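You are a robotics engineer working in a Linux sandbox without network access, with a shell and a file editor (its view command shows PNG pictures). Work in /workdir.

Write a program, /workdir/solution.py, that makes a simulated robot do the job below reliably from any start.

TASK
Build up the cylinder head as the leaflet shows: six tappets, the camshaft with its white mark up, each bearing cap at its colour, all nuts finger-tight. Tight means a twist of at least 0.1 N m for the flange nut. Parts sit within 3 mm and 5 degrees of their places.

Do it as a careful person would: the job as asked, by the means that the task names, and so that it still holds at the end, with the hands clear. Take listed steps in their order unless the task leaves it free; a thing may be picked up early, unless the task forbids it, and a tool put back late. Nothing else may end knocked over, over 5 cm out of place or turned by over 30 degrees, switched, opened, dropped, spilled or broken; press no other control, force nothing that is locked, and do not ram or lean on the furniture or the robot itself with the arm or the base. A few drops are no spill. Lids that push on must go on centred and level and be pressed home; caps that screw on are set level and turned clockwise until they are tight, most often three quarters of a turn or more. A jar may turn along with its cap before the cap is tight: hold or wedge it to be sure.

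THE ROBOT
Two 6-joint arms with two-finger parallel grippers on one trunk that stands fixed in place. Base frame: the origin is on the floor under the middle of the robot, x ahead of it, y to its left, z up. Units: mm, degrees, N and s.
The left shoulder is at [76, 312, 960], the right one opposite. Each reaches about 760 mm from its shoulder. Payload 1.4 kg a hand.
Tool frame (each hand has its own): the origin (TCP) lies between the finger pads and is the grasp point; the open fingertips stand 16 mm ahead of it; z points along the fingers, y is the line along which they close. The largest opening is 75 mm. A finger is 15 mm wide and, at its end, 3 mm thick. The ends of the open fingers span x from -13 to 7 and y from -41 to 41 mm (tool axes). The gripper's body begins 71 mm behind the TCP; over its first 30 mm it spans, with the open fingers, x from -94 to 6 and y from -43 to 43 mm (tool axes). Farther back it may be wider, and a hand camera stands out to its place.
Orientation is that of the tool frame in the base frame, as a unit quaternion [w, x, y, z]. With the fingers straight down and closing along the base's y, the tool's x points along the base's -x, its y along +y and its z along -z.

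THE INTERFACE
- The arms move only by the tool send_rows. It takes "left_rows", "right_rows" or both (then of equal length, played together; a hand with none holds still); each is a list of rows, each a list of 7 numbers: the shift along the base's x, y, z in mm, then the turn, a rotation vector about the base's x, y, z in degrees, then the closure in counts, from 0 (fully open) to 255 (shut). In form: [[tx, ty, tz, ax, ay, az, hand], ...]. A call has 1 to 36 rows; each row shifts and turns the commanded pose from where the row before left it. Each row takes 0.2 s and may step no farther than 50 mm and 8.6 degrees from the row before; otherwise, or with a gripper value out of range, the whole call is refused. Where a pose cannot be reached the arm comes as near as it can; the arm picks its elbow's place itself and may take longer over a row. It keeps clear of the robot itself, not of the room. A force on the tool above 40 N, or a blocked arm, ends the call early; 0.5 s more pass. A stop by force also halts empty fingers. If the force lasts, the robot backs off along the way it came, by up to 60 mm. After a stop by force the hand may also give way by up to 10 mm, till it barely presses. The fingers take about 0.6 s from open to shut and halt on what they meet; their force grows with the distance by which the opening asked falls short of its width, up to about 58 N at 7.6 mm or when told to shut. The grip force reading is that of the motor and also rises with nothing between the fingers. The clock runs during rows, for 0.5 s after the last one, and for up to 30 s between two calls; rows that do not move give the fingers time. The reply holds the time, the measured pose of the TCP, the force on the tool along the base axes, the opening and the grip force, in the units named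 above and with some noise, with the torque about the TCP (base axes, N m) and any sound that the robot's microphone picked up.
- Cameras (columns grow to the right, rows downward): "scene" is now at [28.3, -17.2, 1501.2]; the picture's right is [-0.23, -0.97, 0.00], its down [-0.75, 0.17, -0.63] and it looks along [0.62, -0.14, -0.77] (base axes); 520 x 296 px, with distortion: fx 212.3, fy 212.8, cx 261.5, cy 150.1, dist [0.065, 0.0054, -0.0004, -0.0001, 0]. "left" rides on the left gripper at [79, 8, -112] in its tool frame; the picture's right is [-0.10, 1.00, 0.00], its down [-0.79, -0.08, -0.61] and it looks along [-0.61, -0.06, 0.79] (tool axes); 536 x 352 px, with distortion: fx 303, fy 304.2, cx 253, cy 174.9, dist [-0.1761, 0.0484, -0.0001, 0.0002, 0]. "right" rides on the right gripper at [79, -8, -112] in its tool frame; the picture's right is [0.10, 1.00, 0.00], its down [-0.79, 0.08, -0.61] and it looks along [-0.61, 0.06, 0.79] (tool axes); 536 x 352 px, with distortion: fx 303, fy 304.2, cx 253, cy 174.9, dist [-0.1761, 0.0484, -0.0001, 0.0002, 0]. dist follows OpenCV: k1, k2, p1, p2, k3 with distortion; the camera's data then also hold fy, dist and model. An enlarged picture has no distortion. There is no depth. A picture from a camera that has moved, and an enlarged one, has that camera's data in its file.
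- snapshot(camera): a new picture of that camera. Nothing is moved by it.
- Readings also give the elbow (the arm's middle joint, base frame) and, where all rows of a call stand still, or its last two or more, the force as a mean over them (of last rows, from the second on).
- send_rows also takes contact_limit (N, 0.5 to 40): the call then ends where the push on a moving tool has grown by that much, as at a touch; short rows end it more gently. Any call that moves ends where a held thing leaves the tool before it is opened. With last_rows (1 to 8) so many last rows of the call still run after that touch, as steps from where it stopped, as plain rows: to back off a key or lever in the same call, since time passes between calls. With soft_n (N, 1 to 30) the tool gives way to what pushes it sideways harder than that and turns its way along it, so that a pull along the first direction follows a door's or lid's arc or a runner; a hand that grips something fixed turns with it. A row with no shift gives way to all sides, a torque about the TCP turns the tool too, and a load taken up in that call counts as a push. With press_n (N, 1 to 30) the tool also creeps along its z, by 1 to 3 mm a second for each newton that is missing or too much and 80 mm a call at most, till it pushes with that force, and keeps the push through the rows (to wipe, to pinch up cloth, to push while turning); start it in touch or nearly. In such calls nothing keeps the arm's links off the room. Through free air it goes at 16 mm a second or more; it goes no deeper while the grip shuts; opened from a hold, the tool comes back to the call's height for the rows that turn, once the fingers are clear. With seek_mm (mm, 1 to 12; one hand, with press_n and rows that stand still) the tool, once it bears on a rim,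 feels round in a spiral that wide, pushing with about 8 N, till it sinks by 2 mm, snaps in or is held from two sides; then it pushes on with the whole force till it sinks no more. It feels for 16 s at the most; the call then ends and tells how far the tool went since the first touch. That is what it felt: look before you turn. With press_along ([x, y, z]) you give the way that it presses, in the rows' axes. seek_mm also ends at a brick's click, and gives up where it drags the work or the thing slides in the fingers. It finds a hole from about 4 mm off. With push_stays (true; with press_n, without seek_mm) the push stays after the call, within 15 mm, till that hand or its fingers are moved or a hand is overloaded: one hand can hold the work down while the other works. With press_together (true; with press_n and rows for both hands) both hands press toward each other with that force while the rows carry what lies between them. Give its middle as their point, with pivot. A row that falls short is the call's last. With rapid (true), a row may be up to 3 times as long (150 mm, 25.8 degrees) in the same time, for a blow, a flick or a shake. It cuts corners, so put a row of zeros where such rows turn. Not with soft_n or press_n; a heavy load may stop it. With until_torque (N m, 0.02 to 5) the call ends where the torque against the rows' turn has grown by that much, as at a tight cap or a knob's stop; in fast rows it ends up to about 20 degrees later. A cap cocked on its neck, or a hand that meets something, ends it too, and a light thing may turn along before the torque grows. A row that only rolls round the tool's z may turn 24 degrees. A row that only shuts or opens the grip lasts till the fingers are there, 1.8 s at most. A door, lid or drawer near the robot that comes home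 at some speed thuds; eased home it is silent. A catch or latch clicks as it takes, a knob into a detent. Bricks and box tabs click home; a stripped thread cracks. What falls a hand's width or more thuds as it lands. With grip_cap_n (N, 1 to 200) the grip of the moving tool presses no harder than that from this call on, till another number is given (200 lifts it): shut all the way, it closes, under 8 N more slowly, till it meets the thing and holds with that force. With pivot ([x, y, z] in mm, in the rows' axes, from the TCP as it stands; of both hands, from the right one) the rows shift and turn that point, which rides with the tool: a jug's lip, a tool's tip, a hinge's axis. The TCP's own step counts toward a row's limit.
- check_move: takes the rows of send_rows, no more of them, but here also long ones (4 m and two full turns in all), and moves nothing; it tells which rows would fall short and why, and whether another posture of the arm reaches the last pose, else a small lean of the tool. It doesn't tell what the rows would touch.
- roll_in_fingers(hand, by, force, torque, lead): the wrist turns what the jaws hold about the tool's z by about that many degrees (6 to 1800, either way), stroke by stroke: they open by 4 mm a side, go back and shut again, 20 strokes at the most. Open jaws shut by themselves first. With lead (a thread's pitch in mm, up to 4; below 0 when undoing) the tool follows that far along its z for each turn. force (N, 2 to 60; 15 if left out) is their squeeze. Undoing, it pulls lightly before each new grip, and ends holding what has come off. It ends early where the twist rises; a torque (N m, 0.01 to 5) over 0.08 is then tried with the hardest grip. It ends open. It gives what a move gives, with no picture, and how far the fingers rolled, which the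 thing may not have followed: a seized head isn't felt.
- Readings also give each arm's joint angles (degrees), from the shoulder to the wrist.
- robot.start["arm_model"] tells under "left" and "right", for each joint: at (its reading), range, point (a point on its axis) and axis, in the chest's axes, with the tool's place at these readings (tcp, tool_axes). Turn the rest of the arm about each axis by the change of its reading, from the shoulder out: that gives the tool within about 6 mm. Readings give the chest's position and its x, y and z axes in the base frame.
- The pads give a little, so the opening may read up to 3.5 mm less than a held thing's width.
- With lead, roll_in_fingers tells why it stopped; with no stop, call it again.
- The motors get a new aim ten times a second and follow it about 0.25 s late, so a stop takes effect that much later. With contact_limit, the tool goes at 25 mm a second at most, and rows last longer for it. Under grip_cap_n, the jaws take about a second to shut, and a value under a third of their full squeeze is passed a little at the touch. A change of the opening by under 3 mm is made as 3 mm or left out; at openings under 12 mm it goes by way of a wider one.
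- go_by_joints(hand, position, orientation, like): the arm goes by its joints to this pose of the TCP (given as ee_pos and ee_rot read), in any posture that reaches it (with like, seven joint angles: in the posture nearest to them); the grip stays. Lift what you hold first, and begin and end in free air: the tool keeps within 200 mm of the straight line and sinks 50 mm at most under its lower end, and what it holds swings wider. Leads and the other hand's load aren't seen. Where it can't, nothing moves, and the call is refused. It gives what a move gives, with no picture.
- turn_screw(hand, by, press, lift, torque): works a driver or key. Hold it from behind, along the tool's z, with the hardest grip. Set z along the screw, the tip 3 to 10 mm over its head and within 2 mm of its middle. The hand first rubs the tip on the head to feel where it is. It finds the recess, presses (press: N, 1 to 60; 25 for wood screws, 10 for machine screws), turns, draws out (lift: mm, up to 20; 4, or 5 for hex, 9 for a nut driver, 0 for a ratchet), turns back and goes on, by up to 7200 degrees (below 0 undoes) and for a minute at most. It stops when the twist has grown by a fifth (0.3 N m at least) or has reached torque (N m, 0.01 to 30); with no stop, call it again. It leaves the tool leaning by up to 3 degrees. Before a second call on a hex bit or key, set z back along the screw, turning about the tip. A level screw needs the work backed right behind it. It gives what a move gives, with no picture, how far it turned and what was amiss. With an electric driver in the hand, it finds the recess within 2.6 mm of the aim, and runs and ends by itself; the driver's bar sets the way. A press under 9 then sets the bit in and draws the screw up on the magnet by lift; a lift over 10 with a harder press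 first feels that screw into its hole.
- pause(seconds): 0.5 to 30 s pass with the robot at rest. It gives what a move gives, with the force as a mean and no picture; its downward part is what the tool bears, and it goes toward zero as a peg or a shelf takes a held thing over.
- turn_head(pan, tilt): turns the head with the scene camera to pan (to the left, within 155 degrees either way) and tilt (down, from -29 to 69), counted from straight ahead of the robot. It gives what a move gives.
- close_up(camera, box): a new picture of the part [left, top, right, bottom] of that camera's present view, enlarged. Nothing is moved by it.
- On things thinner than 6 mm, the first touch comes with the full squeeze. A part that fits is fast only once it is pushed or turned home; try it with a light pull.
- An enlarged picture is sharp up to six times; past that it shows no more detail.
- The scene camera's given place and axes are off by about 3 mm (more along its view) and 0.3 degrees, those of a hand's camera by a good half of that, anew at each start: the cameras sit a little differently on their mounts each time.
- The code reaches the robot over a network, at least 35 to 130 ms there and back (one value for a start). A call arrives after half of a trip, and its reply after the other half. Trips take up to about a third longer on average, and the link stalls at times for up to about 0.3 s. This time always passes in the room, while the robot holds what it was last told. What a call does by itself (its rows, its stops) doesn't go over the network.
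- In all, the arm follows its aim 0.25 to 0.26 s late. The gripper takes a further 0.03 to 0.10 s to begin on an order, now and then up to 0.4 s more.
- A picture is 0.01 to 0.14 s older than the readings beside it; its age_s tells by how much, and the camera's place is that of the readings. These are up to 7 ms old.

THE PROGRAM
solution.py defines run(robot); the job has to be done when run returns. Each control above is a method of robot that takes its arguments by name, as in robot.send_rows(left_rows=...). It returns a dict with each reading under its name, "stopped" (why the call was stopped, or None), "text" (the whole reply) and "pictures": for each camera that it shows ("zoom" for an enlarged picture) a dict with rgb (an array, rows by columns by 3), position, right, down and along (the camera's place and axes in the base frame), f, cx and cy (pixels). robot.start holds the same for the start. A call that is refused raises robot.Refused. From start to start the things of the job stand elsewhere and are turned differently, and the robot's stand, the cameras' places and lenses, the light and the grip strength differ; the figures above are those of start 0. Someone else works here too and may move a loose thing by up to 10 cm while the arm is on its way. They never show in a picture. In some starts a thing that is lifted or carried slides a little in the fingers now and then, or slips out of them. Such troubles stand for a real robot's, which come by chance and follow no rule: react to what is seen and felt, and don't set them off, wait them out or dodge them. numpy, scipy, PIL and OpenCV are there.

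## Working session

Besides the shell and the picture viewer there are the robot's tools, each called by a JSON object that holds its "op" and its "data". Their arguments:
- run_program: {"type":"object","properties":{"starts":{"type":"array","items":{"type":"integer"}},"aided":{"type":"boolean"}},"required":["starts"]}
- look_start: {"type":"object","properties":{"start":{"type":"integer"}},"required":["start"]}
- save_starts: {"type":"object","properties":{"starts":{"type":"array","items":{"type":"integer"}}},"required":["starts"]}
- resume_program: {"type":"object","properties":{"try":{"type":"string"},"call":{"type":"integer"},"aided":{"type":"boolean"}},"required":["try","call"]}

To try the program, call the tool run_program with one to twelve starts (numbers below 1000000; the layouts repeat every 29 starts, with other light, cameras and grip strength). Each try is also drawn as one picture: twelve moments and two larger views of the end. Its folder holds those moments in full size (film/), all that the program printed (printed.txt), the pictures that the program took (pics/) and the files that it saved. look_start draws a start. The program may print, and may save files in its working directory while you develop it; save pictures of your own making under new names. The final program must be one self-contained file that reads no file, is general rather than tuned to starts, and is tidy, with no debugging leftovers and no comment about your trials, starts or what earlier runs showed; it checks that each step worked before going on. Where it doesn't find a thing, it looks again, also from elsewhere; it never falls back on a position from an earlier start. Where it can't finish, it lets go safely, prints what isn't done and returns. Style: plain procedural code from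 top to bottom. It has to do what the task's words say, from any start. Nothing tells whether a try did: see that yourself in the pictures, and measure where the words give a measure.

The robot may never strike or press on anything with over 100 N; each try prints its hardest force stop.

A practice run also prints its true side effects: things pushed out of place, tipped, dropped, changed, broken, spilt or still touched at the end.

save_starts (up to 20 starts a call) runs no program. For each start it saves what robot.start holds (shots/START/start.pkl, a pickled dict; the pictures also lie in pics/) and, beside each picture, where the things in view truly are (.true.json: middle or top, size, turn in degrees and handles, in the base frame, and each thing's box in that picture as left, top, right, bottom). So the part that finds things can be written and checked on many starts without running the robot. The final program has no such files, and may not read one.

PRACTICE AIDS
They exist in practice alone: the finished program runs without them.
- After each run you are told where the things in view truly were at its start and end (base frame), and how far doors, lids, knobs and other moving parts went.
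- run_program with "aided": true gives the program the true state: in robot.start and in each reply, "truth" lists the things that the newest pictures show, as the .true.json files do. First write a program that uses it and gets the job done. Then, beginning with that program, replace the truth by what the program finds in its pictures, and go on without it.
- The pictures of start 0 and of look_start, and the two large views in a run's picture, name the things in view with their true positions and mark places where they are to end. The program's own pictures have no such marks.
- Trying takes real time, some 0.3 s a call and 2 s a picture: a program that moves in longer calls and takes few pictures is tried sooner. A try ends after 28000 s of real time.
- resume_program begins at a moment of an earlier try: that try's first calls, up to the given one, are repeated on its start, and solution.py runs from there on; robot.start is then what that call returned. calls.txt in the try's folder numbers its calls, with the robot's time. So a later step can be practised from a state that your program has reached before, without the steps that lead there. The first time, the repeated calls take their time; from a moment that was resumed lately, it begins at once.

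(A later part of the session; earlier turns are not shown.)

```bash
cd /workdir && cat src/1_kin.py src/2_move.py
```

```text
"""Builds up the cylinder head: six tappets, the camshaft, three bearing caps, six nuts.

Places are given in the head's frame: origin in the middle of its deck, z up, y toward
the red bearing. A pose is a 4x4 matrix. Units are mm and degrees.
"""
import itertools
from collections import Counter

import cv2
import numpy as np
from scipy.spatial.transform import Rotation

HANDS = {'left': 1, 'right': -1}
TABLE, PLATE = -88.0, -82.0
LOW = np.array([-148, -88, 22, -88, 2, -118.0])
HIGH = np.array([173, 118, 175, 88, 178, 118.0])
OPEN = 75.0

world = {}
arms = {hand: {} for hand in HANDS}


class Trouble(Exception):
    """A step did not work out."""


# ---------------------------------------------------------------- poses

def shift(x, y=None, z=None):
    T = np.eye(4)
    T[:3, 3] = x if y is None else (x, y, z)
    return T


def spin(axis, degrees):
    """Turn about a coordinate axis; an array of angles gives an array of poses."""
    a = np.radians(degrees)
    i, j = (axis + 1) % 3, (axis + 2) % 3
    T = np.zeros(np.shape(a) + (4, 4))
    T[..., axis, axis] = T[..., 3, 3] = 1
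    T[..., i, i] = T[..., j, j] = np.cos(a)
    T[..., j, i] = np.sin(a)
    T[..., i, j] = -np.sin(a)
    return T


def pose(six):
    """Pose from a shift and a rotation vector."""
    T = shift(six[:3])
    T[:3, :3] = cv2.Rodrigues(np.radians(np.array(six[3:], float)))[0]
    return T


def six(T):
    """Shift and rotation vector of a pose."""
    return np.r_[T[:3, 3], Rotation.from_matrix(T[:3, :3]).as_rotvec(degrees=True)]


def step_between(A, B):
    """Shift and turn from pose A to pose B, along the outer frame's axes."""
    return np.r_[B[:3, 3] - A[:3, 3], six(B @ inv(A))[3:]]


def inv(T):
    return np.linalg.inv(T)


def apply(T, points):
    return np.asarray(points, float) @ np.swapaxes(T[..., :3, :3], -1, -2) + (
        T[..., None, :3, 3] if np.ndim(points) > 1 else T[..., :3, 3])


def heading(T):
    return np.degrees(np.arctan2(T[1, 0], T[0, 0]))


def lean(T):
    """How far a pose's z axis is from upright."""
    return np.degrees(np.arccos(np.clip(T[..., 2, 2], -1, 1)))


def wrap(degrees, period=360):
    return (degrees + period / 2) % period - period / 2


def reach(azimuth, tilt):
    """Tool orientation: fingers down, then tilted toward the azimuth; they close level."""
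    return spin(2, azimuth) @ spin(1, 180 - np.asarray(tilt, float))


# ---------------------------------------------------------------- kinematics

def frames(hand, q):
    """Poses of the six joints and the tool in the base frame."""
    s, q = HANDS[hand], np.asarray(q, float)
    chain = (((60, 300 * s, 960), 2, -s * q[..., 0]), ((20, 0, 0), 1, q[..., 1]),
             ((0, 0, 264), 1, q[..., 2]), ((-60, 0, 245), 1, q[..., 3]),
             ((0, 0, 74), 0, s * (90 - q[..., 4])), ((0, 0, 35.3), 2, -s * q[..., 5]))
    T, out = np.eye(4), []
    for offset, axis, angle in chain:
        T = T @ shift(offset) @ spin(axis, angle)
        out.append(T)
    return np.stack(out + [T @ shift(44, 0, 131)], -3)


def forward(hand, q):
    return frames(hand, q)[..., 6, :, :]


def inverse(hand, T):
    """Joint angles for tool poses in the base frame; NaN where the arm is too short."""
    s = HANDS[hand]
    wrist = apply(T, (-44, 0, -166.3)) - (60, 300 * s, 960)
    yaw = np.degrees(np.arctan2(wrist[..., 1], wrist[..., 0]))
    M = spin(2, -yaw) @ T
    pitch = np.arctan2(M[..., 0, 2], M[..., 2, 2]) % (2 * np.pi)
    r = np.hypot(wrist[..., 0], wrist[..., 1]) - 20 - 74 * np.sin(pitch)
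    z = wrist[..., 2] - 74 * np.cos(pitch)
    upper, fore, crank = 264, np.hypot(60, 245), np.arctan2(60, 245)
    with np.errstate(invalid='ignore'):
        bend = np.arccos((r * r + z * z - upper ** 2 - fore ** 2) / (2 * upper * fore))
    shoulder = np.arctan2(r, z) - np.arctan2(fore * np.sin(bend), upper + fore * np.cos(bend))
    return np.degrees(np.stack([
        -s * np.radians(yaw), shoulder, bend + crank, pitch - shoulder - bend - crank,
        np.pi / 2 + s * np.arcsin(np.clip(M[..., 1, 2], -1, 1)),
        -s * np.arctan2(M[..., 1, 0], M[..., 1, 1])], -1))


def joint_axes(hand, F):
    s = HANDS[hand]
    return np.stack([sign * F[..., j, :3, axis] for j, (axis, sign) in
                     enumerate(((2, -s), (1, 1), (1, 1), (1, 1), (0, -s), (2, -s)))], -2)


def jacobian(hand, q, point=(0, 0, 0)):
    """Shift of a point of the tool, and the tool's turn, per degree of each joint."""
    F = frames(hand, q)
    axes = joint_axes(hand, F)
    return np.vstack([np.radians(np.cross(axes, apply(F[6], point) - F[:6, :3, 3]).T), axes.T])


def gravity_torques(hand, q, load):
    """Rough torque (N m) of the arm's weight and a load (kg) on each joint."""
    F = frames(hand, q)
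    at = F[..., :3, 3]
    masses = (((at[..., 1, :] + at[..., 2, :]) / 2, 1.2, 1), ((at[..., 2, :] + at[..., 3, :]) / 2, 1.0, 2),
              (at[..., 4, :], 0.5, 3), (apply(F[..., 6, :, :], (-40, 0, -110)), 1.0, 5), (at[..., 6, :], load, 5))
    moment = sum(np.cross(centre[..., None, :] - at[..., :6, :], (0, 0, -0.00981 * kg))
                 * (np.arange(6) <= last)[:, None] for centre, kg, last in masses)
    return (moment * joint_axes(hand, F)).sum(-1)


# ---------------------------------------------------------------- where the hand truly is
# The motors' readings are off. Each arm has a vector of errors, which every sight of
# the head refines: joint offsets, joint give per N m, the base's place, the camera's
# mount, and small joint offsets that hold only near the present posture.

ERROR_MEAN = np.r_[np.zeros(6), 0, 0.1, 0.16, 0.5, 0.5, 0.5, np.zeros(18)]
ERROR_SPREAD = np.r_[[2.0] * 6, 0.01, 0.05, 0.08, 0.25, 0.3, 0.3, [4] * 3, [0.4] * 3,
                     [0.4] * 3, [0.25] * 3, 0.06, 0.06, 0.08, 0.1, 0.1, 0.1]
LOCAL = slice(24, 30)


def joint_errors(hand, q, errors):
    return errors[:6] + errors[LOCAL] + errors[6:12] * gravity_torques(hand, q, arms[hand]['load'])


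def base_pose(errors):
    return world['base'] @ shift(0, 0, 960) @ pose(errors[12:18]) @ shift(0, 0, -960)


def tool_pose(hand, q=None, errors=None):
    """True pose of the tool for these motor angles (the present ones if left out)."""
    q = arms[hand]['q'] if q is None else q
    errors = arms[hand]['errors'] if errors is None else errors
    return base_pose(errors) @ forward(hand, q + joint_errors(hand, q, errors))


def camera_pose(hand, errors=None):
    errors = arms[hand]['errors'] if errors is None else errors
    return tool_pose(hand, None, errors) @ pose(errors[18:24]) @ arms[hand]['mount']


def joints_for(hand, T):
    """Motor angles that truly bring the tool to the pose (or poses) T."""
    errors = arms[hand]['errors']
    q = inverse(hand, inv(base_pose(errors)) @ T)
    return q - joint_errors(hand, q - joint_errors(hand, q, errors), errors)


def joint_room(q):
    """Degrees to the nearest joint limit; negative where there is no such posture."""
    return np.nan_to_num(np.minimum(q - LOW, HIGH - q).min(-1), nan=-99)


# ---------------------------------------------------------------- moving
# Each joint is a spring that sticks until its command leads it by a degree or so. All
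# moves are therefore made in joint angles, with that lead added, and only then turned
# into rows. The smallest steps are made by short kicks, or by a shaking that dies away.

STIFFNESS = np.array([1.4, 1.4, 1.4, 0.175, 0.175, 0.175])
LEAD = np.array([0.3, 1.45, 0.6, 0.7, 0.65, 0.5])
KICK = np.array([0.75, 2.2, 1.2, 1.1, 1.2, 0.8])
SHAKEN = np.array([True, False, False, False, True, True])
BACKLASH = np.array([0.15, 0, 0, 0, 0.12, 0.1])
HEAVY = 0.3


def read_pose(reply, hand):
    T = shift(reply[hand + '_ee_pos'])
    T[:3, :3] = Rotation.from_quat(np.roll(reply[hand + '_ee_rot'], -1)).as_matrix()
    return T


def note(reply):
    """Takes in a reply's readings. The tool's pose refines the coarser joint angles."""
    for hand, arm in arms.items():
        q = np.delete(reply[hand + '_joint angles'], 2)
        weight = np.array([1 / 0.08] * 3 + [1 / 0.06] * 3)
        A = np.vstack([jacobian(hand, q) * weight[:, None], np.eye(6) / 0.03])
        miss = step_between(forward(hand, q), read_pose(reply, hand)) * weight
        q = arm['read'] = q + np.linalg.lstsq(A, np.r_[miss, np.zeros(6)], rcond=None)[0]
        q = np.clip(arm.get('q', q), q - BACKLASH, q + BACKLASH)
        keep = np.ones(30)
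        keep[LOCAL] = np.exp(-np.abs(q - arm.get('q', q)).sum() / 12)
        arm['errors'] = arm['errors'] * keep
        arm['doubt'] = arm['doubt'] * np.outer(keep, keep) + np.diag((1 - keep ** 2) * ERROR_SPREAD ** 2)
        arm.update(q=q, gap=reply[hand + '_finger_gap'], force=np.array(reply[hand + '_wrist_force']))
    return reply


def hold(hand, part):
    arms[hand].update(part=part, load=KINDS[part['kind']]['kg'] if part else 0)


def rows_for(hand, start, commands):
    """Rows that take the commanded posture through (joint angles, opening) pairs."""
    rows = []
    for q, gap in commands:
        probe = forward(hand, np.linspace(start, q, 6))
        steps = np.array([step_between(a, b) for a, b in zip(probe, probe[1:])])
        longest = 5 * max(np.linalg.norm(steps[:, :3], axis=1).max() / 45, np.linalg.norm(steps[:, 3:], axis=1).max() / 8)
        poses = forward(hand, np.linspace(start, q, int(longest) + 2))
        closure = int(round(np.clip(255 * (1 - gap / OPEN), 0, 255)))
        rows += [[*map(float, step_between(a, b)), closure] for a, b in zip(poses, poses[1:])]
        start = q
    return rows


def send(hand, commands, **options):
    """Runs the commands, and makes sure that they ran out and that nothing was lost."""
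    arm = arms[hand]
    rows = rows_for(hand, arm['aim'], commands)
    arm['aim'], arm['asked'] = commands[-1]
    for first in range(0, len(rows), 36):
        reply = note(world['robot'].send_rows(**{hand + '_rows': rows[first:first + 36]}, **options))
        stop = reply['stopped'] or 'out of reach' * ('out of reach' in reply['text'])
        if stop:
            arm['aim'] = arm['read']
        part = arm['part']
        if part and ('left the tool' in stop or arm['gap'] < 0.6 * KINDS[part['kind']]['width']):
            hold(hand, None)
            raise Trouble('the %s has slipped out' % part['name'])
        if stop:
            raise Trouble('the %s arm did not get there: %s' % (hand, stop))


def lead_for(hand, q, force, point):
    """The lead with which the joints exert a force (N) at a point of the tool."""
    return np.degrees(jacobian(hand, q, point)[:3].T @ force) / 1000 / STIFFNESS


def resting(hand, q):
    """The command that holds a posture with no joint about to slip."""
    arm = arms[hand]
    return q + arm['lead'].mean(0) + lead_for(hand, q, (0, 0, 9.81 * arm['load']), arm['load_at'])


def follow(hand, path, gap=None, free=True, rest=1, regrip=None, **options):
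    """Follows a path of motor angles; in free air it also learns each joint's lead.

    The fingers go to `regrip` before the arm starts, or to `gap` while it moves."""
    arm = arms[hand]
    wanted, path = path, list(np.clip(path, np.minimum(LOW + 1, arm['q']), np.maximum(HIGH - 1, arm['q'])))
    if not (np.abs(np.subtract(wanted, path)) < 4).all():
        raise Trouble('the %s arm cannot reach that far' % hand)
    ways = np.diff([arm['q']] + list(path), axis=0)
    commands = [resting(hand, q) + np.clip(way / 0.05, -1, 1) * (arm['lead'][1] - arm['lead'][0]) / 2 for q, way in zip(path, ways)]
    gap = next(value for value in (regrip, gap, arm['asked']) if value is not None)
    commands += commands[-1:] * rest
    if arm['load'] > HEAVY:
        commands += [commands[-1], resting(hand, path[-1])]
    send(hand, [(q, gap) for q in [arm['aim']] * (regrip is not None) + commands], **options)
    for j in np.flatnonzero(np.abs(ways[-3:].sum(0)) > 1.5) if free else ():
        arm['lead'][int(ways[-1, j] > 0), j] += np.clip(0.3 * (path[-1][j] - arm['q'][j]), -0.25, 0.25)
    usual = np.array([-LEAD, LEAD])
    arm['lead'] = np.clip(arm['lead'], usual - 0.9 * LEAD, usual + 0.9 * LEAD)


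def calm(hand):
    """Waits till an arm has stopped swinging."""
    arm = arms[hand]
    for _ in range(6):
        before = tool_pose(hand)
        send(hand, [(arm['aim'], arm['asked'])])
        if np.linalg.norm((tool_pose(hand) - before)[:3, 3]) < 0.6:
            return


def straight(start, end, stride):
    """Poses along the straight way to `end`, at most `stride` mm apart."""
    step = step_between(start, end)
    n = int(max(np.linalg.norm(step[:3]), 6 * np.linalg.norm(step[3:])) / stride) + 1
    return np.array([shift(start[:3, 3]) @ pose(step * k / n) @ shift(-start[:3, 3]) @ start for k in range(1, n + 1)])


def line(hand, T, stride=20, **options):
    """Moves the tool along a straight line to the pose T."""
    follow(hand, list(joints_for(hand, straight(tool_pose(hand), T, stride))), **options)


def nudge(hand, change):
    """Turns the joints by small angles, and learns from how far they went."""
    arm = arms[hand]
    goal, way, side = arm['q'] + change, np.sign(change), (change > 0).astype(int)
    shaken = (change != 0) & SHAKEN
    kicked = (change != 0) & ~SHAKEN & (np.abs(change) < 0.7)
    commands = np.tile(resting(hand, goal - change * kicked), (17 if shaken.any() else 5, 1))
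    commands[:4] += ~kicked * ~shaken * way * (arm['lead'][1] - arm['lead'][0]) / 2
    commands[0] += kicked * way * (arm['kick'][side, range(6)] + np.abs(change) / 0.42)
    for k, size in enumerate(np.linspace(1.8, 0.8, len(commands) - 1)):
        commands[k] += shaken * KICK * size * np.cos(np.radians(90 * k + np.array((0, 0, 0, 0, 0, 90))))
    send(hand, [(command, arm['asked']) for command in commands])
    arm['q'] = np.where(shaken, arm['read'], arm['q'])
    for j, (short, went) in enumerate(zip(goal - arm['q'], arm['q'] - goal + change)):
        if SHAKEN[j]:
            arm['lead'][:, j] += 0.6 * shaken[j] * np.clip(short, -0.4, 0.4)
        elif not change[j] or (kicked[j] and way[j] * went < -0.1):
            arm['lead'][:, j] -= 0.8 * np.clip(went, -0.4, 0.4)
        elif kicked[j]:
            arm['kick'][side[j], j] = np.clip(arm['kick'][side[j], j] + 1.4 * way[j] * short, 0.4 * KICK[j], 2 * KICK[j])
        else:
            arm['lead'][:, j] += np.roll((0.6, 0.3), side[j]) * np.clip(short, -0.8, 0.8)


def miss_at(hand, T, point, glide):
    """What a point of the tool lacks to its place in pose T, and how the joints mend that.

    With `glide`, the height apart, it is what would be lacking after the shoulder alone
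    had brought the point down."""
    miss = step_between(tool_pose(hand) @ shift(point), T @ shift(point))
    J = np.kron(np.eye(2), world['base'][:3, :3]) @ jacobian(hand, arms[hand]['q'], point)
    slide = np.eye(6) - glide * np.outer(J[:, 1] / J[2, 1] * (1, 1, 0, 1, 1, 1), (0, 0, 1, 0, 0, 0))
    return slide @ miss, slide @ J


def settle(hand, T, slack, point=(0, 0, 0), hover=0, tries=8):
    """Nudges as few joints as will do till the tool is at pose T, or hovers that high over it.

    `slack` is what is allowed along each axis and about each. Returns the miss in slacks."""
    jitter = np.array([0.07, 0.25, 0.5, 0.1, 0.07, 0.12])
    slack = np.array(slack, float)
    for attempt in range(tries + 1):
        miss, J = miss_at(hand, T, point, hover > 0)
        miss, J = (miss + (0, 0, hover, 0, 0, 0)) / slack, J / slack[:, None]
        if np.linalg.norm(miss) < 1 or attempt == tries:
            return np.linalg.norm(miss)
        options = []
        for used in np.array(list(itertools.product((False, True), repeat=6)))[1:]:
            change = np.zeros(6)
            change[used] = np.linalg.lstsq(J[:, used], miss, rcond=None)[0]
            cost = ((J @ change - miss) ** 2).sum() + ((J * used * (jitter + 0.1 * np.abs(change))) ** 2).sum()
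            options.append((cost + min(joint_room(arms[hand]['q'] + change), 0) ** 2, change))
        nudge(hand, min(options, key=lambda option: option[0])[1])


def go_by_joints(hand, q):
    """A move after which the commanded posture is known exactly."""
    T = forward(hand, q)
    note(world['robot'].go_by_joints(hand=hand, position=T[:3, 3].tolist(), like=np.insert(q, 2, 0).tolist(),
                                     orientation=np.roll(Rotation.from_matrix(T[:3, :3]).as_quat(), 1).tolist()))
    arms[hand]['aim'] = q


def set_fingers(hand, gap, force=None):
    options = {} if force is None else {'grip_cap_n': force}
    send(hand, [(arms[hand]['aim'], gap)], **options)
    return arms[hand]['gap']
```

```bash
cd /workdir && cat src/9_job.py src/8_nuts.py; cat hooks.py | head -80; cat exp_0.py
```

```text
# ---------------------------------------------------------------- the job

STEPS = ([('tappet', (0, y)) for y in BORES] + [('camshaft', (0, 0))] + [(colour + ' cap', (0, y)) for colour, y in BEARINGS.items()]
         + [('nut', (x, BEARINGS[colour])) for colour in ('yellow', 'red', 'blue') for x in (STUD_X, -STUD_X)])
HIDING_PLACES = [(105, 70), (105, -70)] + [(x, y) for y in (220, -220, 0, 420, -420) for x in (-170, 0, 170) if y or x < 0]


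def park(*hands):
    for hand in hands:
        if np.abs(arms[hand]['q'] - parked(hand)).max() > 8:
            travel(hand, parked(hand))
            go_by_joints(hand, parked(hand))


def clear_for(hand):
    park(*set(HANDS) - {hand})


def get_bearings(hand):
    """Learns an arm's errors from two looks at the head, with the arm well short of its full length."""
    s, seen = HANDS[hand], 0
    for place, azimuth in (((-70, 70 * s, 110), -25), ((-40, 60 * s, 90), -60), ((-90, 30 * s, 110), -40), ((-60, 90 * s, 130), -50)):
        ways = [shift(place) @ spin(2, azimuth * s) @ shift(-back, 0, 0) @ reach(0, 25) for back in range(0, 240, 10)]
        ways = joints_for(hand, np.array(ways))
        follow(hand, [ways[np.minimum(joint_room(ways), 22).argmax()]], 30)
        calm(hand)
        seen += sight_head(hand, [take(hand)], 18 if seen else 45) > 0.4
        if seen == 2:
            return park(hand)
    raise Trouble('the %s hand does not see the head' % hand)


def get_ready():
    for hand in HANDS:
        go_by_joints(hand, parked(hand))
    find_head()
    survey()
    for hand in HANDS:
        find_fingers(hand)
        get_bearings(hand)


def loose(name):
    return [part for part in world['parts'] if part['name'] == name and part['state'] == 'loose']


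def search(name):
    """Looks for a missing part with the hands' cameras: behind the head, and everywhere if there is no other like it."""
    known = loose(name)
    for spot in HIDING_PLACES[:2 if known else None]:
        hand, q = vantage(spot)
        if hand:
            clear_for(hand)
            travel(hand, q, OPEN)
            view = take(hand)
            sight_head(hand, [view])
            guesses = [(score, middle(kind_of(hinted), tries[0]), view, None) for score, hinted, tries, _ in recognise([view])
                       if hinted != 'camshaft' and (hinted == 'nut') == (name == 'nut')]
            if not loose(name) and name != 'camshaft':
                find_fallen(name, guesses)
            if len(loose(name)) > len(known):
                return loose(name)[len(known):]
    return known


def bring(parts, place):
    """Brings one of the parts to a place on the head, by way of the table where it needs another grip."""
    mouth = shift(*place, KINDS[parts[0]['kind']]['mouth'])
    for _ in range(12):
        plan = (rescue([part for part in parts if not stands(part)]) or route([part for part in parts if stands(part)], mouth)
                or rescue([part for part in parts if part['kind'] != 'camshaft' and not part.get('moved')]))
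        if not plan:
            break
        part, hand, turn, grip, spots = plan
        clear_for(hand)
        if not pick(hand, part, turn, grip):
            continue
        if spots:
            put_down(hand, spots)
            continue
        insert(hand, mouth)
        world['parts'] = [other for other in world['parts'] if other is not part]
        return
    raise Trouble('no hand can bring the %s to its place' % parts[0]['name'])


def is_seated(part, within):
    """Whether a part is seen to lie within that distance of its place, and the camshaft with its mark up."""
    off = step_between(shift(*part['place'], KINDS[part['kind']]['seat']), part['pose'])
    return np.linalg.norm(off[:3]) < within and (part['kind'] != 'camshaft' or np.linalg.norm(off[3:]) < 3.5)


def make_safe():
    """Puts down whatever is held, and takes both hands clear."""
    for hand, arm in arms.items():
        for _ in range(3):
            try:
                if arm['part']:
                    lift(hand)
                    put_down(hand, free_spots(arm['part']))
                elif np.abs(arm['q'] - parked(hand)).max() > 8:
                    set_fingers(hand, min(OPEN, arm['gap'] + 14))
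                    lift(hand, 48)
                park(hand)
                break
            except (Trouble, world['robot'].Refused) as trouble:
                print('While clearing away:', trouble)


def install(name, place):
    """Keeps at one part until the scene camera shows it in its place."""
    before, tight, fruitless, presses = view_of_head(), name != 'nut', 0, 0
    for attempt in range(16):
        try:
            park(*HANDS)
            part = newly_at(name, place, before, view_of_head()) if attempt else None
            if attempt and not part:
                survey()
            world['parts'] = [other for other in world['parts'] if other.get('place') != place or other['state'] == 'fitted'] + [part] * bool(part)
            if not part:
                parts = search(name) if name in missing() and (attempt % 4 < 2 or not loose(name)) else loose(name)
                if not parts:
                    fruitless += 1
                    world['failures'].clear()
                    raise Trouble('no %s is to be found' % name)
                bring(parts, place)
            elif tight and is_seated(part, 2.5 + presses / 2):
                part.update(state='fitted', pose=shift(*place, KINDS[part['kind']]['seat']))
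                return
            elif name == 'nut':
                tighten(part)
                tight = True
            elif name != 'camshaft' and part['pose'][2, 3] < KINDS[part['kind']]['mouth'] - 2 and presses < 4:
                presses += 1
                press_home(part, 3 + 3 * presses)
            else:
                bring([part], place)
        except (Trouble, world['robot'].Refused) as trouble:
            print('At the %s: %s' % (name, trouble))
            make_safe()
            if any(arm['part'] for arm in arms.values()) or fruitless > 2:
                break
    raise Trouble('the %s could not be fitted' % name)


def run(robot):
    wake(robot)
    done = 0
    try:
        get_ready()
        for name, place in STEPS:
            if done and kind_of(name) != kind_of(STEPS[done - 1][0]):
                survey()
            install(name, place)
            done += 1
    except (Trouble, robot.Refused) as trouble:
        print('Giving up:', trouble)
        make_safe()
    for name, place in STEPS[done:]:
        print('Not done: the %s at %s on the head' % (name, place))
    if done == len(STEPS):
        print('The head is built up and all nuts are tight.')


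# ---------------------------------------------------------------- turning the nuts
# The fingers hold the nut while the whole hand swings round the stud, stroke by stroke.

PITCH, NUT_OPENING, TWIST = 1.25, 28, 0.2


def stroke_for(part):
    """The hand, its grip and the first and last azimuth of the longest stroke round a nut."""
    x, y = part['place']
    around = [(T, solid) for T, solid in obstacles(part) if solid[:2] != (x, y) or solid[6] != STUD_TOP]
    azimuths, options = np.arange(170, -171, -5.0), []
    for hand, tilt in itertools.product(HANDS, TILTS):
        poses = shift(x, y, KINDS['nut']['seat']) @ spin(2, azimuths) @ pinch(4, tilt)
        ok = np.minimum(joint_room(joints_for(hand, poses)), joint_room(joints_for(hand, shift(0, 0, 14) @ poses))) > 6
        for lift in (0, 7):
            if ok.any():
                ok[ok] = hand_room(hand, shift(0, 0, lift) @ poses[ok], NUT_OPENING, around, 3) > 2
        for clear, run in itertools.groupby(zip(azimuths, ok), key=lambda pair: pair[1]):
            run = [azimuth for azimuth, _ in run]
            spare = run[0] - run[-1]
            span = min(spare // 60 * 60, 120) or spare
            if clear and span >= 35:
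                first = (run[0] + run[-1] + span) / 2
                options.append((span + min(spare - span, 30) / 2 - 0.7 * abs(tilt - 10), hand, pinch(4, tilt), first, first - span))
    if not options:
        raise Trouble('no hand can turn the %s' % part['name'])
    return max(options, key=lambda option: option[0])[1:]


def nut_height(hand, part, heights):
    """Measures the height of a nut on its stud, near one of the heights; the first if it does not show."""
    view = take(hand, (*part['place'], np.mean(heights) + 5), 100)
    masked = dict(view, barred=view['barred'].copy())
    bar(masked, shift(*part['place'], 0), [(0, 0, 0, 0, 7, min(heights), max(heights) + 10)])
    sight_head(hand, [masked])
    fits = [fit([dict(view, pose=camera_pose(hand))], nut_model, shift(*part['place'], height) @ turn,
                spread(0.5, 0.5, 3, 2, 2, 20), blurs=(8, 5, 3, 1.7, 1)) for height in heights for turn in turns_of('nut')]
    T, _, support = max(fits, key=lambda result: result[2])
    return T[2, 3] if support > 0.3 else heights[0]


def tighten(part):
    """Runs a nut down its stud until it stands on the cap and has twice resisted the fingers."""
    hand, grip, first, last = stroke_for(part)
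    seat, height, offset = KINDS['nut']['seat'], part['pose'][2, 3], np.zeros(3)

    def at(azimuth):
        return shift(*part['place'], max(height - 2, seat + 0.4)) @ spin(2, azimuth) @ grip

    def swing(start, end, stride, aside=(0, 0, 0), **options):
        azimuths = np.linspace(start, end, int(np.ceil(abs(end - start) / stride)) + 1)[1:]
        follow(hand, list(joints_for(hand, shift(aside) @ at(azimuths))), **options)

    travel(hand, over(hand, at(first), 26), NUT_OPENING)
    find_head_again(hand)
    height = nut_height(hand, part, [height])
    line(hand, at(first), 5)
    resisted, unseen = 0, np.inf
    for _ in range(int(4500 / (first - last))):
        if unseen >= 350 or height < seat + 1:
            height, unseen = nut_height(hand, part, [height]), 0
        if resisted >= 2 and height < seat + 1:
            return lift(hand)
        settle(hand, at(first), (4, 4, 2.5, 6, 6, 12), PADS, tries=2)
        gently = height - PITCH * (first - last) / 360 < seat + 0.5
        try:
            swing(first, last, 4 if gently else 7, free=False, regrip=0, grip_cap_n=40, **({'until_torque': TWIST} if gently else {}))
            resisted = 0
        except Trouble as stop:
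            if 'torque' not in str(stop) and 'left the tool' not in str(stop):
                raise
            resisted += 'torque' in str(stop)
        reached = np.clip(heading(tool_pose(hand) @ inv(grip)), last, first - 1)
        height, unseen = max(seat, height - PITCH * (first - reached) / 360), unseen + first - last
        swing(reached, first, 7, offset, regrip=NUT_OPENING)
        if not resisted:
            offset = np.clip(offset + 0.7 * miss_at(hand, at(first), PADS, False)[0][:3], -6, 6)
    raise Trouble('the %s does not become tight' % part['name'])


# ======== development hooks
import os, pickle, time
np.set_printoptions(precision=2, suppress=True, linewidth=200)
class Logged:
    def __init__(s, r): s.r = r; s.start = r.start; s.Refused = r.Refused; s.n = 0; s.last = r.start; s.f = open('log.txt', 'w'); s.t0 = time.time()
    def __getattr__(s, name):
        def call(**k):
            r = getattr(s.r, name)(**k); s.n += 1
            if 'left_ee_pos' in r: s.last = r
            s.reply = r
            brief = {a: (len(b) if a.endswith('rows') and not a.startswith('last') else b) for a, b in k.items()}
            hs = [h for h in HANDS if h + '_rows' in k or k.get('hand') == h]
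            extra = [l for l in r['text'].split('\n') if not l.startswith(('time', 'left', 'right', 'chest', 'head'))]
            print(s.n, name, brief, 't', r.get('time'), *[(r.get(h + '_ee_pos'), r.get(h + '_wrist_force'), r.get(h + '_torque'), r.get(h + '_finger_gap'), r.get(h + '_grip_force'), [round(x) for x in r.get(h + '_joint angles', [])]) for h in hs], extra if name != 'close_up' else '', file=s.f, flush=True)
            return r
        return call
def say(*a):
    r = world['robot']; print('[%d]' % r.n, *a, file=r.f, flush=True); print('[%d]' % r.n, *a, file=open('say.txt', 'a'))
_take = take
def take(camera, around=None, width=None):
    v = _take(camera, around, width); v['n'] = world['robot'].n
    os.makedirs('my', exist_ok=True)
    pickle.dump(dict({a: b for a, b in v.items() if a not in ('smooth', 'rgb', 'barred')}, rgb=(v['rgb'] * 255 + .5).astype('u1'), barred=np.packbits(v['barred']), tag=world.get('tag'), read=camera_in_base(world['robot'].reply['pictures']['zoom']), q=arms.get(camera, {}).get('q'), fitted=list(world.get('fitted', []))), open('my/%04d.pkl' % v['n'], 'wb'))
    return v
def traced(name, show):
    f = globals()[name]
    def g(*a, **k):
        world['tag'] = name; t0 = time.process_time(); r = f(*a, **k); say(name, *show(r, *a), *['cpu %.0f' % (time.process_time() - t0)] * (time.process_time() - t0 > 3)); return r
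    globals()[name] = g
def hp(h):
    if not arms[h]['part']: return tool_pose(h)[:3, 3]
    T = held_pose(h); return six(T @ spin(2, -heading(T) if arms[h]['part']['kind'] in ROUND else -180 * (abs(heading(T)) > 90)))
def tilt_of(T): return round(np.degrees(np.arctan2(-T[2, 0], -T[2, 2])))
def lead_now(h): return np.linalg.norm((forward(h, arms[h]['aim']) - forward(h, arms[h]['read']))[:3, 3])
_find = find
def find(*a, **k):
    r = _find(*a, **k); world['support'] = r[2]; return r
traced('look_at', lambda r, h, p, w: (r, round(world['support'], 2), middle(p['kind'], p['pose']), 'lean', round(lean(p['pose']))))
traced('lie_of', lambda r, k, v, at, w: (k, v['n'], np.round(at), round(r[1], 2), r[0] is not None and round(lean(r[0]))))
traced('find_fallen', lambda r, n, g: (n, len(g), [(round(float(x[0]), 3), x[1].round().tolist()) for x in sorted(g, key=lambda x: -x[0])[:4]], [middle(p['kind'], p['pose']).round() for p in world['parts'][-1:]]))
traced('landing', lambda r, h, s: (r[:3, 3], 'lean', round(lean(r)), 'tilt', tilt_of(spin(2, -heading(tool_for(h, r) @ spin(1, 180))) @ tool_for(h, r))))
traced('look_at_work', lambda r, h, *a: (round(r, 2), hp(h)))
traced('look_at_load', lambda r, h, *a: (round(r, 2), arms[h]['held'][:3, 3]))
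traced('settle', lambda r, h, *a: (round(r, 2), hp(h)))
traced('land', lambda r, h, *a: (hp(h), arms[h]['aim'] - arms[h]['q']))
traced('work_in', lambda r, h, *a: (hp(h), arms[h]['aim'] - arms[h]['q']))
traced('set_fingers', lambda r, h, *a: (r,))
traced('pick', lambda r, h, *a: (r and six(inv(arms[h]['held'])),))
traced('let_go', lambda r, h, *a: ())
traced('put_down', lambda r, h, *a: ())
traced('press_home', lambda r, p, f: (f,))
traced('nut_height', lambda r, *a: (round(r, 1),))
traced('find_fingers', lambda r, h: (r, six(arms[h]['mount'])))
traced('find_head', lambda r: (six(inv(world['base'])),))
traced('newly_at', lambda r, *a: (None if r is None else six(r['pose']),))
traced('vantage', lambda r, s: (s, r[0], r[0] and six(tool_pose(*r))))
traced('recognise', lambda r, *a: ({k: [p['pose'][:2, 3].round().astype(int).tolist() for p in world['parts'] if p['kind'] == k and p['state'] == 'loose'] for k in KINDS}, 'leaflet' in world['fixtures'] and six(world['fixtures']['leaflet'][0])[[0, 1, 5]].round()))
def show_plan(r, ps, m=np.eye(4)):
    if not r: return ('none',)
    G = r[0]['pose'] @ r[2] @ r[3]; az = np.degrees(np.arctan2(-G[0, 1], G[1, 1]))
    return ('=====', r[0]['name'], r[0]['pose'][:2, 3].round(), *['lean %d' % lean(r[0]['pose'])] * (not stands(r[0])), '->', m[:2, 3], r[1], 'az', round(az), 'tilt', tilt_of(spin(2, -az) @ G), 'via', r[4][0][:2, 3].round() if r[4] else None)
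traced('route', show_plan)
_rescue = rescue
def rescue(ps):
    r = _rescue(ps)
    if ps: say('route', *show_plan(r, ps), 'RESCUE')
    return r
traced('attitude_for', lambda r, h, m: ('az', round(heading(r[0])), 'sink', r[1]))
traced('stroke_for', lambda r, p: ('=====', r[0], tilt_of(r[1]), int(r[2]), int(r[3])))
_nudge = nudge
def nudge(h, change):
    q = arms[h]['q']; _nudge(h, change); say('nudge', change, arms[h]['q'] - q)
_send = send
def send(h, commands, **k):
    heavy = arms[h]['load'] > HEAVY
    try: _send(h, commands, **k)
    finally:
        if heavy: say('lead', round(np.linalg.norm((forward(h, commands[-1][0]) - forward(h, arms[h]['read']))[:3, 3])), commands[-1][0] - arms[h]['read'])
```

```bash
cd /workdir && cat src/4_models.py | sed -n 1,222p
```

```text
# ---------------------------------------------------------------- the things' shapes

BEARINGS = {'red': 80, 'yellow': 0, 'blue': -80}
BORES = (100, 60, 20, -20, -60, -100)
STUD_X, STUD_TOP, POST_TOP = 24, 57.25, 25.9
# Sections of a finger: z, back x, front x, thickness.
FINGER = ((15, -5.4, 6, 3), (4, -15.2, 6, 4.1), (-6, -24.1, 6, 5.9), (-14, -31.3, 6, 8.2), (-28, -43.7, 6.5, 13.9),
          (-50, -62, 8, 22), (-70, -80, 8, 26))


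def head_model(eye):
    edges, boxes = [], [(-50, -127, -62, 50, 127, -1.5)]
    for y in BEARINGS.values():
        edges += [rectangle((-52.64, y - 9.05, 4.87), (-46, y + 9.05, 4.87), 3),
                  rectangle((-33.33, y - 6.92, 9.27), (-33.33, y + 6.92, 23.43), 2.5)]
        boxes.append((-15, y - 6, 0, 15, y + 6, 16))
        for s in (-1, 1):
            stud = (s * STUD_X, y)
            edges += [flanks(stud, 3.89, 28, 55, eye, 8),
                      arc((*stud, STUD_TOP), 2.85, 6, bearing(eye, stud) + 180, 160),
                      rectangle((s * 15.2, y - 8.93, POST_TOP), (s * 33, y + 8.93, POST_TOP), 4.3)]
            edges += [segment((s * x, y + side, 2), (s * x, y + side, 25), 4) for x in (15.2, 32.9) for side in (-8.55, 8.55)]
            boxes += [(s * 15, y - 8.8, 0, s * 33, y + 8.8, POST_TOP), (s * STUD_X - 3, y - 3, 0, s * STUD_X + 3, y + 3, 56)]
        port = [arc((0, 9.22 * s, 0), 13, 6, 90 * s, 175) for s in (-1, 1)]
        port += [segment((13 * s, -9.22 * s, 0), (13 * s, 9.22 * s, 0), 5) for s in (-1, 1)]
        port = moved(shift(-55.74, y, -40.1) @ spin(1, 90), np.vstack(port))
        port[:, 0] += 3.45 * ((np.cross(port[:, 3:], (1, 0, 0)) * (eye - port[:, :3])).sum(1) < 0)
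        edges.append(port)
    for y in BORES:
        near, steep = bearing(eye, (0, y)), eye[2] > np.hypot(eye[0], eye[1] - y)
        edges += [arc((0, y, 0), 13.18, 16, near + 180, 180),
                  arc((0, y, 0), 13.18, 12, near, 160) if steep else arc((0, y, 1), 14.2, 10, near, 90)]
    plate = rectangle((-69.74, -159.56, -82.3), (69.74, 159.56, -82.3), 13)
    plate[:, 2] -= 5.7 * ((np.cross(plate[:, 3:], (0, 0, 1)) * (eye - plate[:, :3])).sum(1) > 0)
    for s in (-1, 1):
        edges += [arc((57.9 * s, y, -81.3), 7.81, 10) for y in (-147.8, 147.8)]
        edges += [segment((50.64 * s, y, -60), (50.64 * s, y, -12), 6) for y in (-127.74, 127.74)]
        edges += [segment((-44, 127.9 * s, z), (44, 127.9 * s, z), 10) for z in (0, -62.7)]
        edges.append(rectangle((45.34 * s, -127.9, 4.53), (53.83 * s, 127.9, 4.53), 11))
        boxes.append((45.4 * s, -127.9, -4, 53.7 * s, 127.9, 4.3))
    edges = [in_sight(np.vstack(edges + [plate]), eye, boxes + fitted_boxes())]
    for part in fitted():
        if part['kind'] not in ROUND:
            own = moved(part['pose'], KINDS[part['kind']]['model'](apply(inv(part['pose']), eye)))
            edges.append(in_sight(own[::3], eye, boxes + fitted_boxes(part)))
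    return np.vstack(edges)


def fingers_model(eye):
    """The outline of the wide open fingers, in the tool's frame."""
    lines = (((6.37, 2.83, 14), (7, 8.26, -18), 14), ((7, 11.42, -23), (7, 20.64, -45), 8), ((6.37, 2.83, 14.93), (6.37, 0, 14.93), 3),
             ((6.37, 0, 14.93), (-5, 0, 14.93), 6), ((-7.5, 0.1, 12), (-16.5, -0.05, 1), 8))
    return np.vstack([segment(*((x, s * (OPEN / 2 + y), z) for x, y, z in (a, b)), n) for a, b, n in lines for s in (-1, 1)])


LEAFLET = np.array([(152, 211.5, 263), (0, 211.5, 0), (0, -211.5, 0), (152, -211.5, 263)])


def leaflet_model(eye):
    """The leaning sheet, from the middle of its foot."""
    return polyline([*LEAFLET, LEAFLET[0]], 10)


def tappet_model(eye):
    near = bearing(eye)
    edges = [arc((0, 0, 23.3), 12.95, 12, near, 140), arc((0, 0, 0.8), 12.95, 14, near, 150), flanks((0, 0), 12.95, 2, 12, eye, 6)]
    edges += [arc((0, 0, 24), 12.2, 48, near)] * int(eye[2] > 24) + [arc((0, 0, 0), 12.2, 48, near)] * int(eye[2] < 0)
    return np.vstack(edges + [flanks((0, 0), 12.95, 12, 22, eye, 6)] * int(eye[2] < 16))


def nut_model(eye):
    """A flange nut, its flats square to x."""
    near = bearing(eye)
    edges = [arc((0, 0, 0.28), 8.5, 20, near, 190), arc((0, 0, 1.4), 8.5, 10, near, 120)]
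    if eye[2] > 11:
        edges += [arc((0, 0, 11), 6.22, 24, near), arc((0, 0, 11), 4.34, 24, near)]
    if eye[2] < 0:
        edges += [arc((0, 0, 0.1), 8.4, 18, near + 180, 170), arc((0, 0, 0), 4.34, 24, near)]
    for turn in range(0, 360, 60):
        if abs(wrap(turn + 30 - near)) < 115:
            edges.append(moved(spin(2, turn + 30), segment((7.55, 0, 3), (7.55, 0, 9.5), 4)))
        if abs(wrap(turn - near)) < 75:
            edges += [moved(spin(2, turn), segment((6.5, -3.75, z), (6.5, 3.75, z), 4)) for z in (2.6, 10.7)[:1 + int(eye[2] < 11)]]
    return past_disc(np.vstack(edges), eye, 8.4, 0, 1.4)


def cap_model(eye):
    """A bearing cap, its length along x."""
    level = 0.17 * np.hypot(*eye[:2])
    faces = [18] * int(eye[2] - 18 > level) + [0] * int(eye[2] < -level)
    edges = [rectangle((-14.65, -5.26, 18.2), (14.65, 5.26, 18.2), 1.5)] * (18 in faces)
    for s in (-1, 1):
        edges.append(moved(shift(0, 6 * s, 0) @ spin(0, 90), arc((0, 0, 0), 11.6, 10, 90, 170)))
        for z in faces:
            edges += [arc((STUD_X * s, 0, z), 4.31, 16), segment(((14.9 if z else 11.6) * s, -6, z), ((14.9 if z else 11.6) * s, 6, z), 6)]
        if 18 not in faces and s * eye[1] > abs(eye[0]):
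            edges.append(segment((-14, 6 * s, 18), (14, 6 * s, 18), 14))
        if faces or s * eye[0] > 0:
            edges += [segment((x * s, -7, z), (x * s, 7, z), 10) for x, z in ((32.8, 18), (33.1, 0.2))]
        edges += [segment((17 * s, y, z), (31 * s, y, z), 6) for y in (-9.1, 9.1) for z in (0.2, 18)]
        for x, y in itertools.product((-7, 7), repeat=2):
            sides = flanks((STUD_X * s + x, y), 2.1, 2, 16, eye, 4 if faces else 14)
            edges.append(sides[((sides[:, :2] - (STUD_X * s + x, y)) * (x, y) > -1).all(1)])
    return in_sight(np.vstack(edges), eye, [(-33, -9.3, 0, -15, 9.3, 18), (15, -9.3, 0, 33, 9.3, 18), (-15, -6, 0, 15, 6, 18)])


def camshaft_model(eye):
    """The camshaft along y, white mark up. It is drawn standing on end and then laid down."""
    lying = spin(0, -90)
    eye = apply(inv(lying), eye)
    lobe = np.vstack([arc((0, 0, 0), 14.75, 14, 180, 253), arc((14.6, 0, 0), 6.04, 4, 0, 107),
                      segment((8.8, -11.85, 0), (18.2, -4.85, 0), 4), segment((18.2, 4.85, 0), (8.8, 11.85, 0), 4)])
    tooth = polyline([(23.9, -3.07, 0), (27.4, 0, 0), (23.9, 3.07, 0)], 9)
    teeth = np.vstack([moved(spin(2, 360 / 22 * k - 90), tooth) for k in range(1, 22)])
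    discs = [(moved(spin(2, nose), lobe), 14.75, y - 5.55, y + 5.55) for y, nose in zip(BORES, np.repeat((-90, 150, 30), 2))]
    discs += [(arc((0, 0, 0), r, 20), r, a, b) for r, a, b in ((13, 6.6, 9.4), (13, -9.4, -6.6), (16, 133, 149), (11, -122, 140))]
    discs.append((teeth, 24, 136.2, 142))
    edges = [flanks((0, 0), 11, -122, 133, eye, 60), rectangle((-3.55, -28.3, 135.6), (3.55, -28.3, 142.5), 1.7)]
    edges += [segment((x, -28.3, z), (x, -17, z), 5) for x in (-3.55, 3.55) for z in (135.6, 142.5)]
    for rim, _, low, high in discs:
        front = (np.cross(rim[:, 3:], (0, 0, 1)) * (eye - rim[:, :3])).sum(1) > 0
        edges += [moved(shift(0, 0, z), rim[front | (s * (eye[2] - z) > 0)]) for z, s in ((low, -1), (high, 1))]
    edges = in_sight(np.vstack(edges), eye, [(-3.55, -28.3, 135.6, 3.55, -14, 142.5)])
    for _, radius, low, high in discs:
        edges = past_disc(edges, eye, radius, low, high)
    return moved(lying, edges)


# A solid is an upright block with rounded corners: x, y, half length, half width, radius, bottom, top.
HEAD_SOLIDS = [(0, 0, 54, 128, 0, TABLE, 0), (0, 0, 70, 160, 0, TABLE, PLATE)] + [
    (58 * s, y, 0, 0, 8, TABLE, PLATE + 7) for s in (-1, 1) for y in (-148, 148)] + [
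    (49.6 * s, 0, 4.3, 128, 0, 0, 4.6) for s in (-1, 1)] + [
    (x * s, y, *shape) for y in BEARINGS.values() for s in (-1, 1) for x, *shape in (
        (STUD_X, 0, 0, 3.9, 0, STUD_TOP), (STUD_X, 8.9, 8.9, 0, 0, POST_TOP), (12, 3, 6, 0, 0, POST_TOP), (4.5, 4.5, 6, 0, 0, 18))]
LEAFLET_SOLIDS = [(100 + 0.29 * z, 0, 100 - 0.29 * z, 213, 0, 0, z + 11) for z in range(0, 263, 11)]
CRADLE_SOLIDS = [(0, 0, 22, 100, 0, 0, 9), (0, 80, 22, 6, 0, 0, 34), (0, -80, 22, 6, 0, 0, 34)]
ROBOT_SOLIDS = [(0, 0, 172, 500, 0, 0, 860), (60, 300, 0, 0, 60, 0, 1000), (60, -300, 0, 0, 60, 0, 1000)]
# askew: doubt about a found part's turn; width: where it is gripped; opening, squeeze: of the fingers, to take it;
# mouth, seat: its height as it starts into its place, and in it; hover: how far over the mouth it is lined up;
# slack: how well, along and about each axis; sway: how hard it is worked in along x and y.
KINDS = {
    'camshaft': dict(model=camshaft_model, askew=2, width=22, opening=56, squeeze=200, kg=0.8,
                     mouth=33, seat=26, hover=8, slack=(1.5, 0.6, 4, 0.8, 1.5, 1), sway=(0.7, 3.3),
                     solids=[(0, 6, 9, 128, 0, -11, 11), (0, 141, 16, 8, 0, -16, 16)]
                     + [(0, 139, a, 3.5, 0, -b, b) for a, b in ((27.5, 14), (23.5, 23.5), (14, 28.5))]
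                     + [(0, y, 12, 1.5, 0, -13, 13) for y in (-8, 8)]
                     + [(x, y, 15, 5.6, 0, -16, top) for y, x, top in zip(BORES, (0, 0, -2, -2, 2, 2), (21, 21, 15, 15, 15, 15))]),
    'cap': dict(model=cap_model, askew=6, width=12, opening=40, squeeze=40, kg=0.04,
                mouth=STUD_TOP, seat=26.3, hover=5, slack=(0.6, 0.6, 3, 2.5, 2.5, 1.2), sway=(1, 1),
                solids=[(0, 0, 15, 6, 0, 0, 18), (24, 0, 9, 9, 0, 0, 18), (-24, 0, 9, 9, 0, 0, 18)]),
    'tappet': dict(model=tappet_model, askew=0, width=26, opening=48, squeeze=40, kg=0.05,
                   mouth=0, seat=-11.6, hover=5, slack=(0.6, 0.6, 3, 2.5, 2.5, 15), sway=(1, 1),
                   solids=[(0, 0, 0, 0, 13, 0, 24)]),
    'nut': dict(model=nut_model, askew=20, width=13, opening=34, squeeze=40, kg=0.01,
                mouth=STUD_TOP, seat=44.1, hover=5, slack=(0.6, 0.6, 3, 2.5, 2.5, 15), sway=(1, 1),
                solids=[(0, 0, 0, 0, 7, 0, 11), (0, 0, 0, 0, 8.5, 0, 3)]),
}
ROUND = ('tappet', 'nut')
PADS = (0, 0, 9)


def kind_of(name):
    return name.split()[-1]


def turns_of(kind):
    askew = KINDS[kind]['askew']
    return [spin(2, turn) for turn in ((0, -askew, askew) if askew else (0,))]


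def middle(kind, T):
    return apply(T, (0, 20, 0) if kind == 'camshaft' else (0, 0, KINDS[kind]['solids'][0][6] / 2))


def fitted():
    return [part for part in world['parts'] if part['state'] == 'fitted']


def fitted_boxes(without=None):
    """Boxes round the parts that already sit on the head."""
    return [(*(part['pose'][:3, 3] + (x - a - r, y - b - r, bottom)), *(part['pose'][:3, 3] + (x + a + r, y + b + r, top)))
            for part in fitted() if part is not without for x, y, a, b, r, bottom, top in KINDS[part['kind']]['solids']]


def hulls(kind, margin=0.0):
    """For each solid of a part, points on its outline."""
    return [np.vstack([arc((x + i * a, y + j * b, z), r + margin, 12 if r else 4)[:, :3]
                       for i in (-1, 1) for j in (-1, 1) for z in (bottom - margin, top + margin)])
            for x, y, a, b, r, bottom, top in KINDS[kind]['solids']]


def hull(kind):
    return np.vstack(hulls(kind))


def rests(kind):
    """The ways in which a small part may lie on a level face, its middle over the origin."""
    ways = []
    for tipped in (0, 101 if kind == 'nut' else 90, 180):
        T = spin(0, tipped) @ shift(-middle(kind, np.eye(4)))
        turns = range(0, 360, 15) if tipped % 180 else {'tappet': (0,), 'nut': (0, 20, 40), 'cap': range(0, 180, 12)}[kind]
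        ways += [shift(0, 0, -apply(T, hull(kind))[:, 2].min()) @ spin(2, turn) @ T for turn in turns]
    return ways


def stands(part):
    return lean(part['pose']) < 12


def floor_of(kind, T):
    return apply(T, hull(kind))[:, 2].min()


def bulk(part):
    """A part's pose and solids; a block round it if it is not upright."""
    if stands(part):
        return part['pose'], KINDS[part['kind']]['solids']
    points = apply(part['pose'], hull(part['kind']))
    (x, y), (length, width), turn = cv2.minAreaRect(points[:, :2].astype(np.float32))
    return shift(x, y, 0) @ spin(2, turn), [(0, 0, length / 2, width / 2, 0, points[:, 2].min(), points[:, 2].max())]
```

```bash
cd /workdir && N=70 C=200 ./py lg.py 035_start131 1235 1300; cat lg.py
```

```text
[1235] nudge [0. 0.59 0. 0. -0.18 -2.59] [0. 3.17 -4.62 3.8 0.19 -1.42] 
[1235] settle 1.64 [-30.42 81.53 61.65] 
[1238] sight left 0 0.51 [0. 0.2 -0.1 0. 0. 0. ] chi 0.2 q [33. 61. 34. 66. 112. 49.] 
[1238] nut_height 43.8 
[1244] newly_at [-24.36 80.08 44.99 -0.18 -0.74 21.67] 
[1244] STEP nut (24 -80) 2656.3 
[1245] route ===== nut [-189. 306.] -> [24. -80.] right az 56 tilt 38 via None 
[1249] lie_of nut 1249 [-189. 306. -88.] 0.64 0 
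[1249] look_at True 0.64 [-187.32 307.65 -84.13] lean 0 
[1251] look_at True 0.67 [-189.13 309.18 -84.31] lean 0 
[1252] nudge [0. 0. 0. -1.39 0.98 0. ] [0. 0.63 -1.78 -0.48 1.31 0. ] 
[1253] nudge [0. 0. 0. 0.75 0. 0.97] [0. 0.56 -2.41 1.82 0. 1.09] 
[1254] nudge [0. 0.74 0. 0.17 0. -0.18] [0. 1.41 -3.3 0.79 0. 0.02] 
[1255] nudge [0. 0.82 0. 1.61 0. -0.26] [0. 1.38 -1.37 2. 0. -0.34] 
[1255] settle 2.0 [-190.88 306.55 -68.04] 
[1256] set_fingers 12.2 
[1258] load 0.12 [23.05 0. 24.9 ] 
[1258] pick [2.83 0. 33.81 0. 142. 0. ] 
[1258] attitude_for az 20 sink 2 
[1263] load 0.21 [23.05 0. 24.9 ] 
[1264] sight right 18 0.63 [0.3 -2.9 -0.7 -0.1 0.1 -0.4] chi 20.1 q [16. 44. 56. 42. 87. 0.] 
[1264] work 0.63 [25.04 -83.56 87.15 -0.07 -0.02 0. ] 
[1266] load 0.18 [23.05 0. 24.9 ] 
[1267] sight right 8 0.63 [-0.4 0.7 -0.3 0.1 0.1 0. ] chi 3.2 q [17. 44. 60. 37. 87. 0.] 
[1267] work 0.63 [25.66 -74.93 69.64 0.39 -0.56 0. ] 
[1268] nudge [0. 0.66 0. 0.46 1.29 0. ] [0.04 0.19 0.34 0.15 1.48 0. ] 
[1269] nudge [0. 0.34 0. 0. 0. 0.16] [0. -0.02 -0. -0. 0. 0.39] 
[1270] nudge [0. 0.36 0. 0. 0. -0.24] [0. 0.43 -0.09 -0.01 0. -0.2 ] 
[1270] settle 0.7 [24.82 -79.64 62.16 -0.91 0.04 0. ] 
[1271] load 0.22 [23.05 0. 24.9 ] 
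[1271] sight right 0 0.62 [-0.3 -0. -0.5 -0. 0.1 0. ] chi 1.1 q [17. 44. 61. 37. 88. 0.] 
[1271] work 0.62 [24.5 -79.68 61.66 -0.94 0.13 0. ] 
[1272] land [24.19 -79.62 60.65 -0.97 0.24 0. ] [0.11 1.07 0.16 -0.46 0.07 0.11] 
[1273] load 0.22 [23.05 0. 24.9 ] 
[1273] sight right 0 0.25 [0. 0. 0. -0. 0. 0.] chi 0.0 q [17. 44. 61. 37. 88. 0.] 
[1273] work 0.25 [24.19 -79.62 60.65 -0.97 0.24 0. ] 
[1274] work_in [14.93 -81.2 44.04 -1.38 2.16 0.01] [-0.32 0.58 0.67 -0.58 -0.65 0.05] 
[1275] load 0.28 [23.05 0. 24.9 ] 
[1275] sight right 0 0.5 [0.4 -0.6 0.4 -0. -0.1 -0.1] chi 2.4 q [17. 45. 64. 36. 88. -0.] 
[1275] work 0.5 [15.41 -81.79 44.41 -1.41 2.08 0.01] 
[1277] let_go 
[1281] newly_at None 
[1288] recognise {camshaft: [] cap: [] tappet: [] nut: [[-216 366]]} [113. 4. 11.] 
[1289] lie_of nut 1289 [-10. 40. 0.] 0.08 0 
[1290] lie_of nut 1290 [-10. 120. 0.] 0.52 96 
[1290] find_fallen nut 4 [(0.012 [-10.0 40.0 10.0]) (0.01 [-10.0 120.0 10.0]) (0.01 [-10.0 120.0 10.0]) (0.009 [-10.0 41.0 10.0])] [array([-13. 132. 9.])] 
[1290] route none RESCUE 
[1290] route ===== nut [-216. 366.] -> [24. -80.] left az 12 tilt 0 via [-216. 150.] 
[1294] lie_of nut 1294 [-216. 366. -88.] 0.55 0 
[1294] look_at True 0.55 [-210.22 368.46 -84.78] lean 0 
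[1296] look_at True 0.52 [-209.81 368.32 -85.12] lean 0 
[1297] nudge [0. 0. 0. 0.21 0.55 0. ] [0. -0.13 -0.01 0.01 -0.04 0. ] 
[1298] nudge [0. 0.35 0. 0. 0.58 0. ] [0. -0.04 0.17 -0.01 0.28 0. ] 
[1299] nudge [0. 0. 0. 0. 0.32 0. ] [0.02 -0.01 -0.02 -0. 0.21 0. ] 
[1300] nudge [0. 0. 0. 0. 0.13 0. ] [0. 0. -0. -0.11 0.11 0. ] 
[1300] settle 1.14 [-208.52 368.37 -70.24] 
import sys,glob,re
run=glob.glob('runs/%s*'%sys.argv[1])[0]; a,b=int(sys.argv[2]),int(sys.argv[3]); calls=len(sys.argv)>4
for l in open(run+'/log.txt'):
    m=re.match(r'\[?(\d+)',l)
    if m and a<=int(m.group(1))<=b and 'close_up' not in l and (calls or l[0]=='['):
        print(re.sub(r'\s+',' ',l).replace('[ ','[').replace('send_rows ','').replace("'",'').replace(', ',' ').replace('look_at_',''))
```

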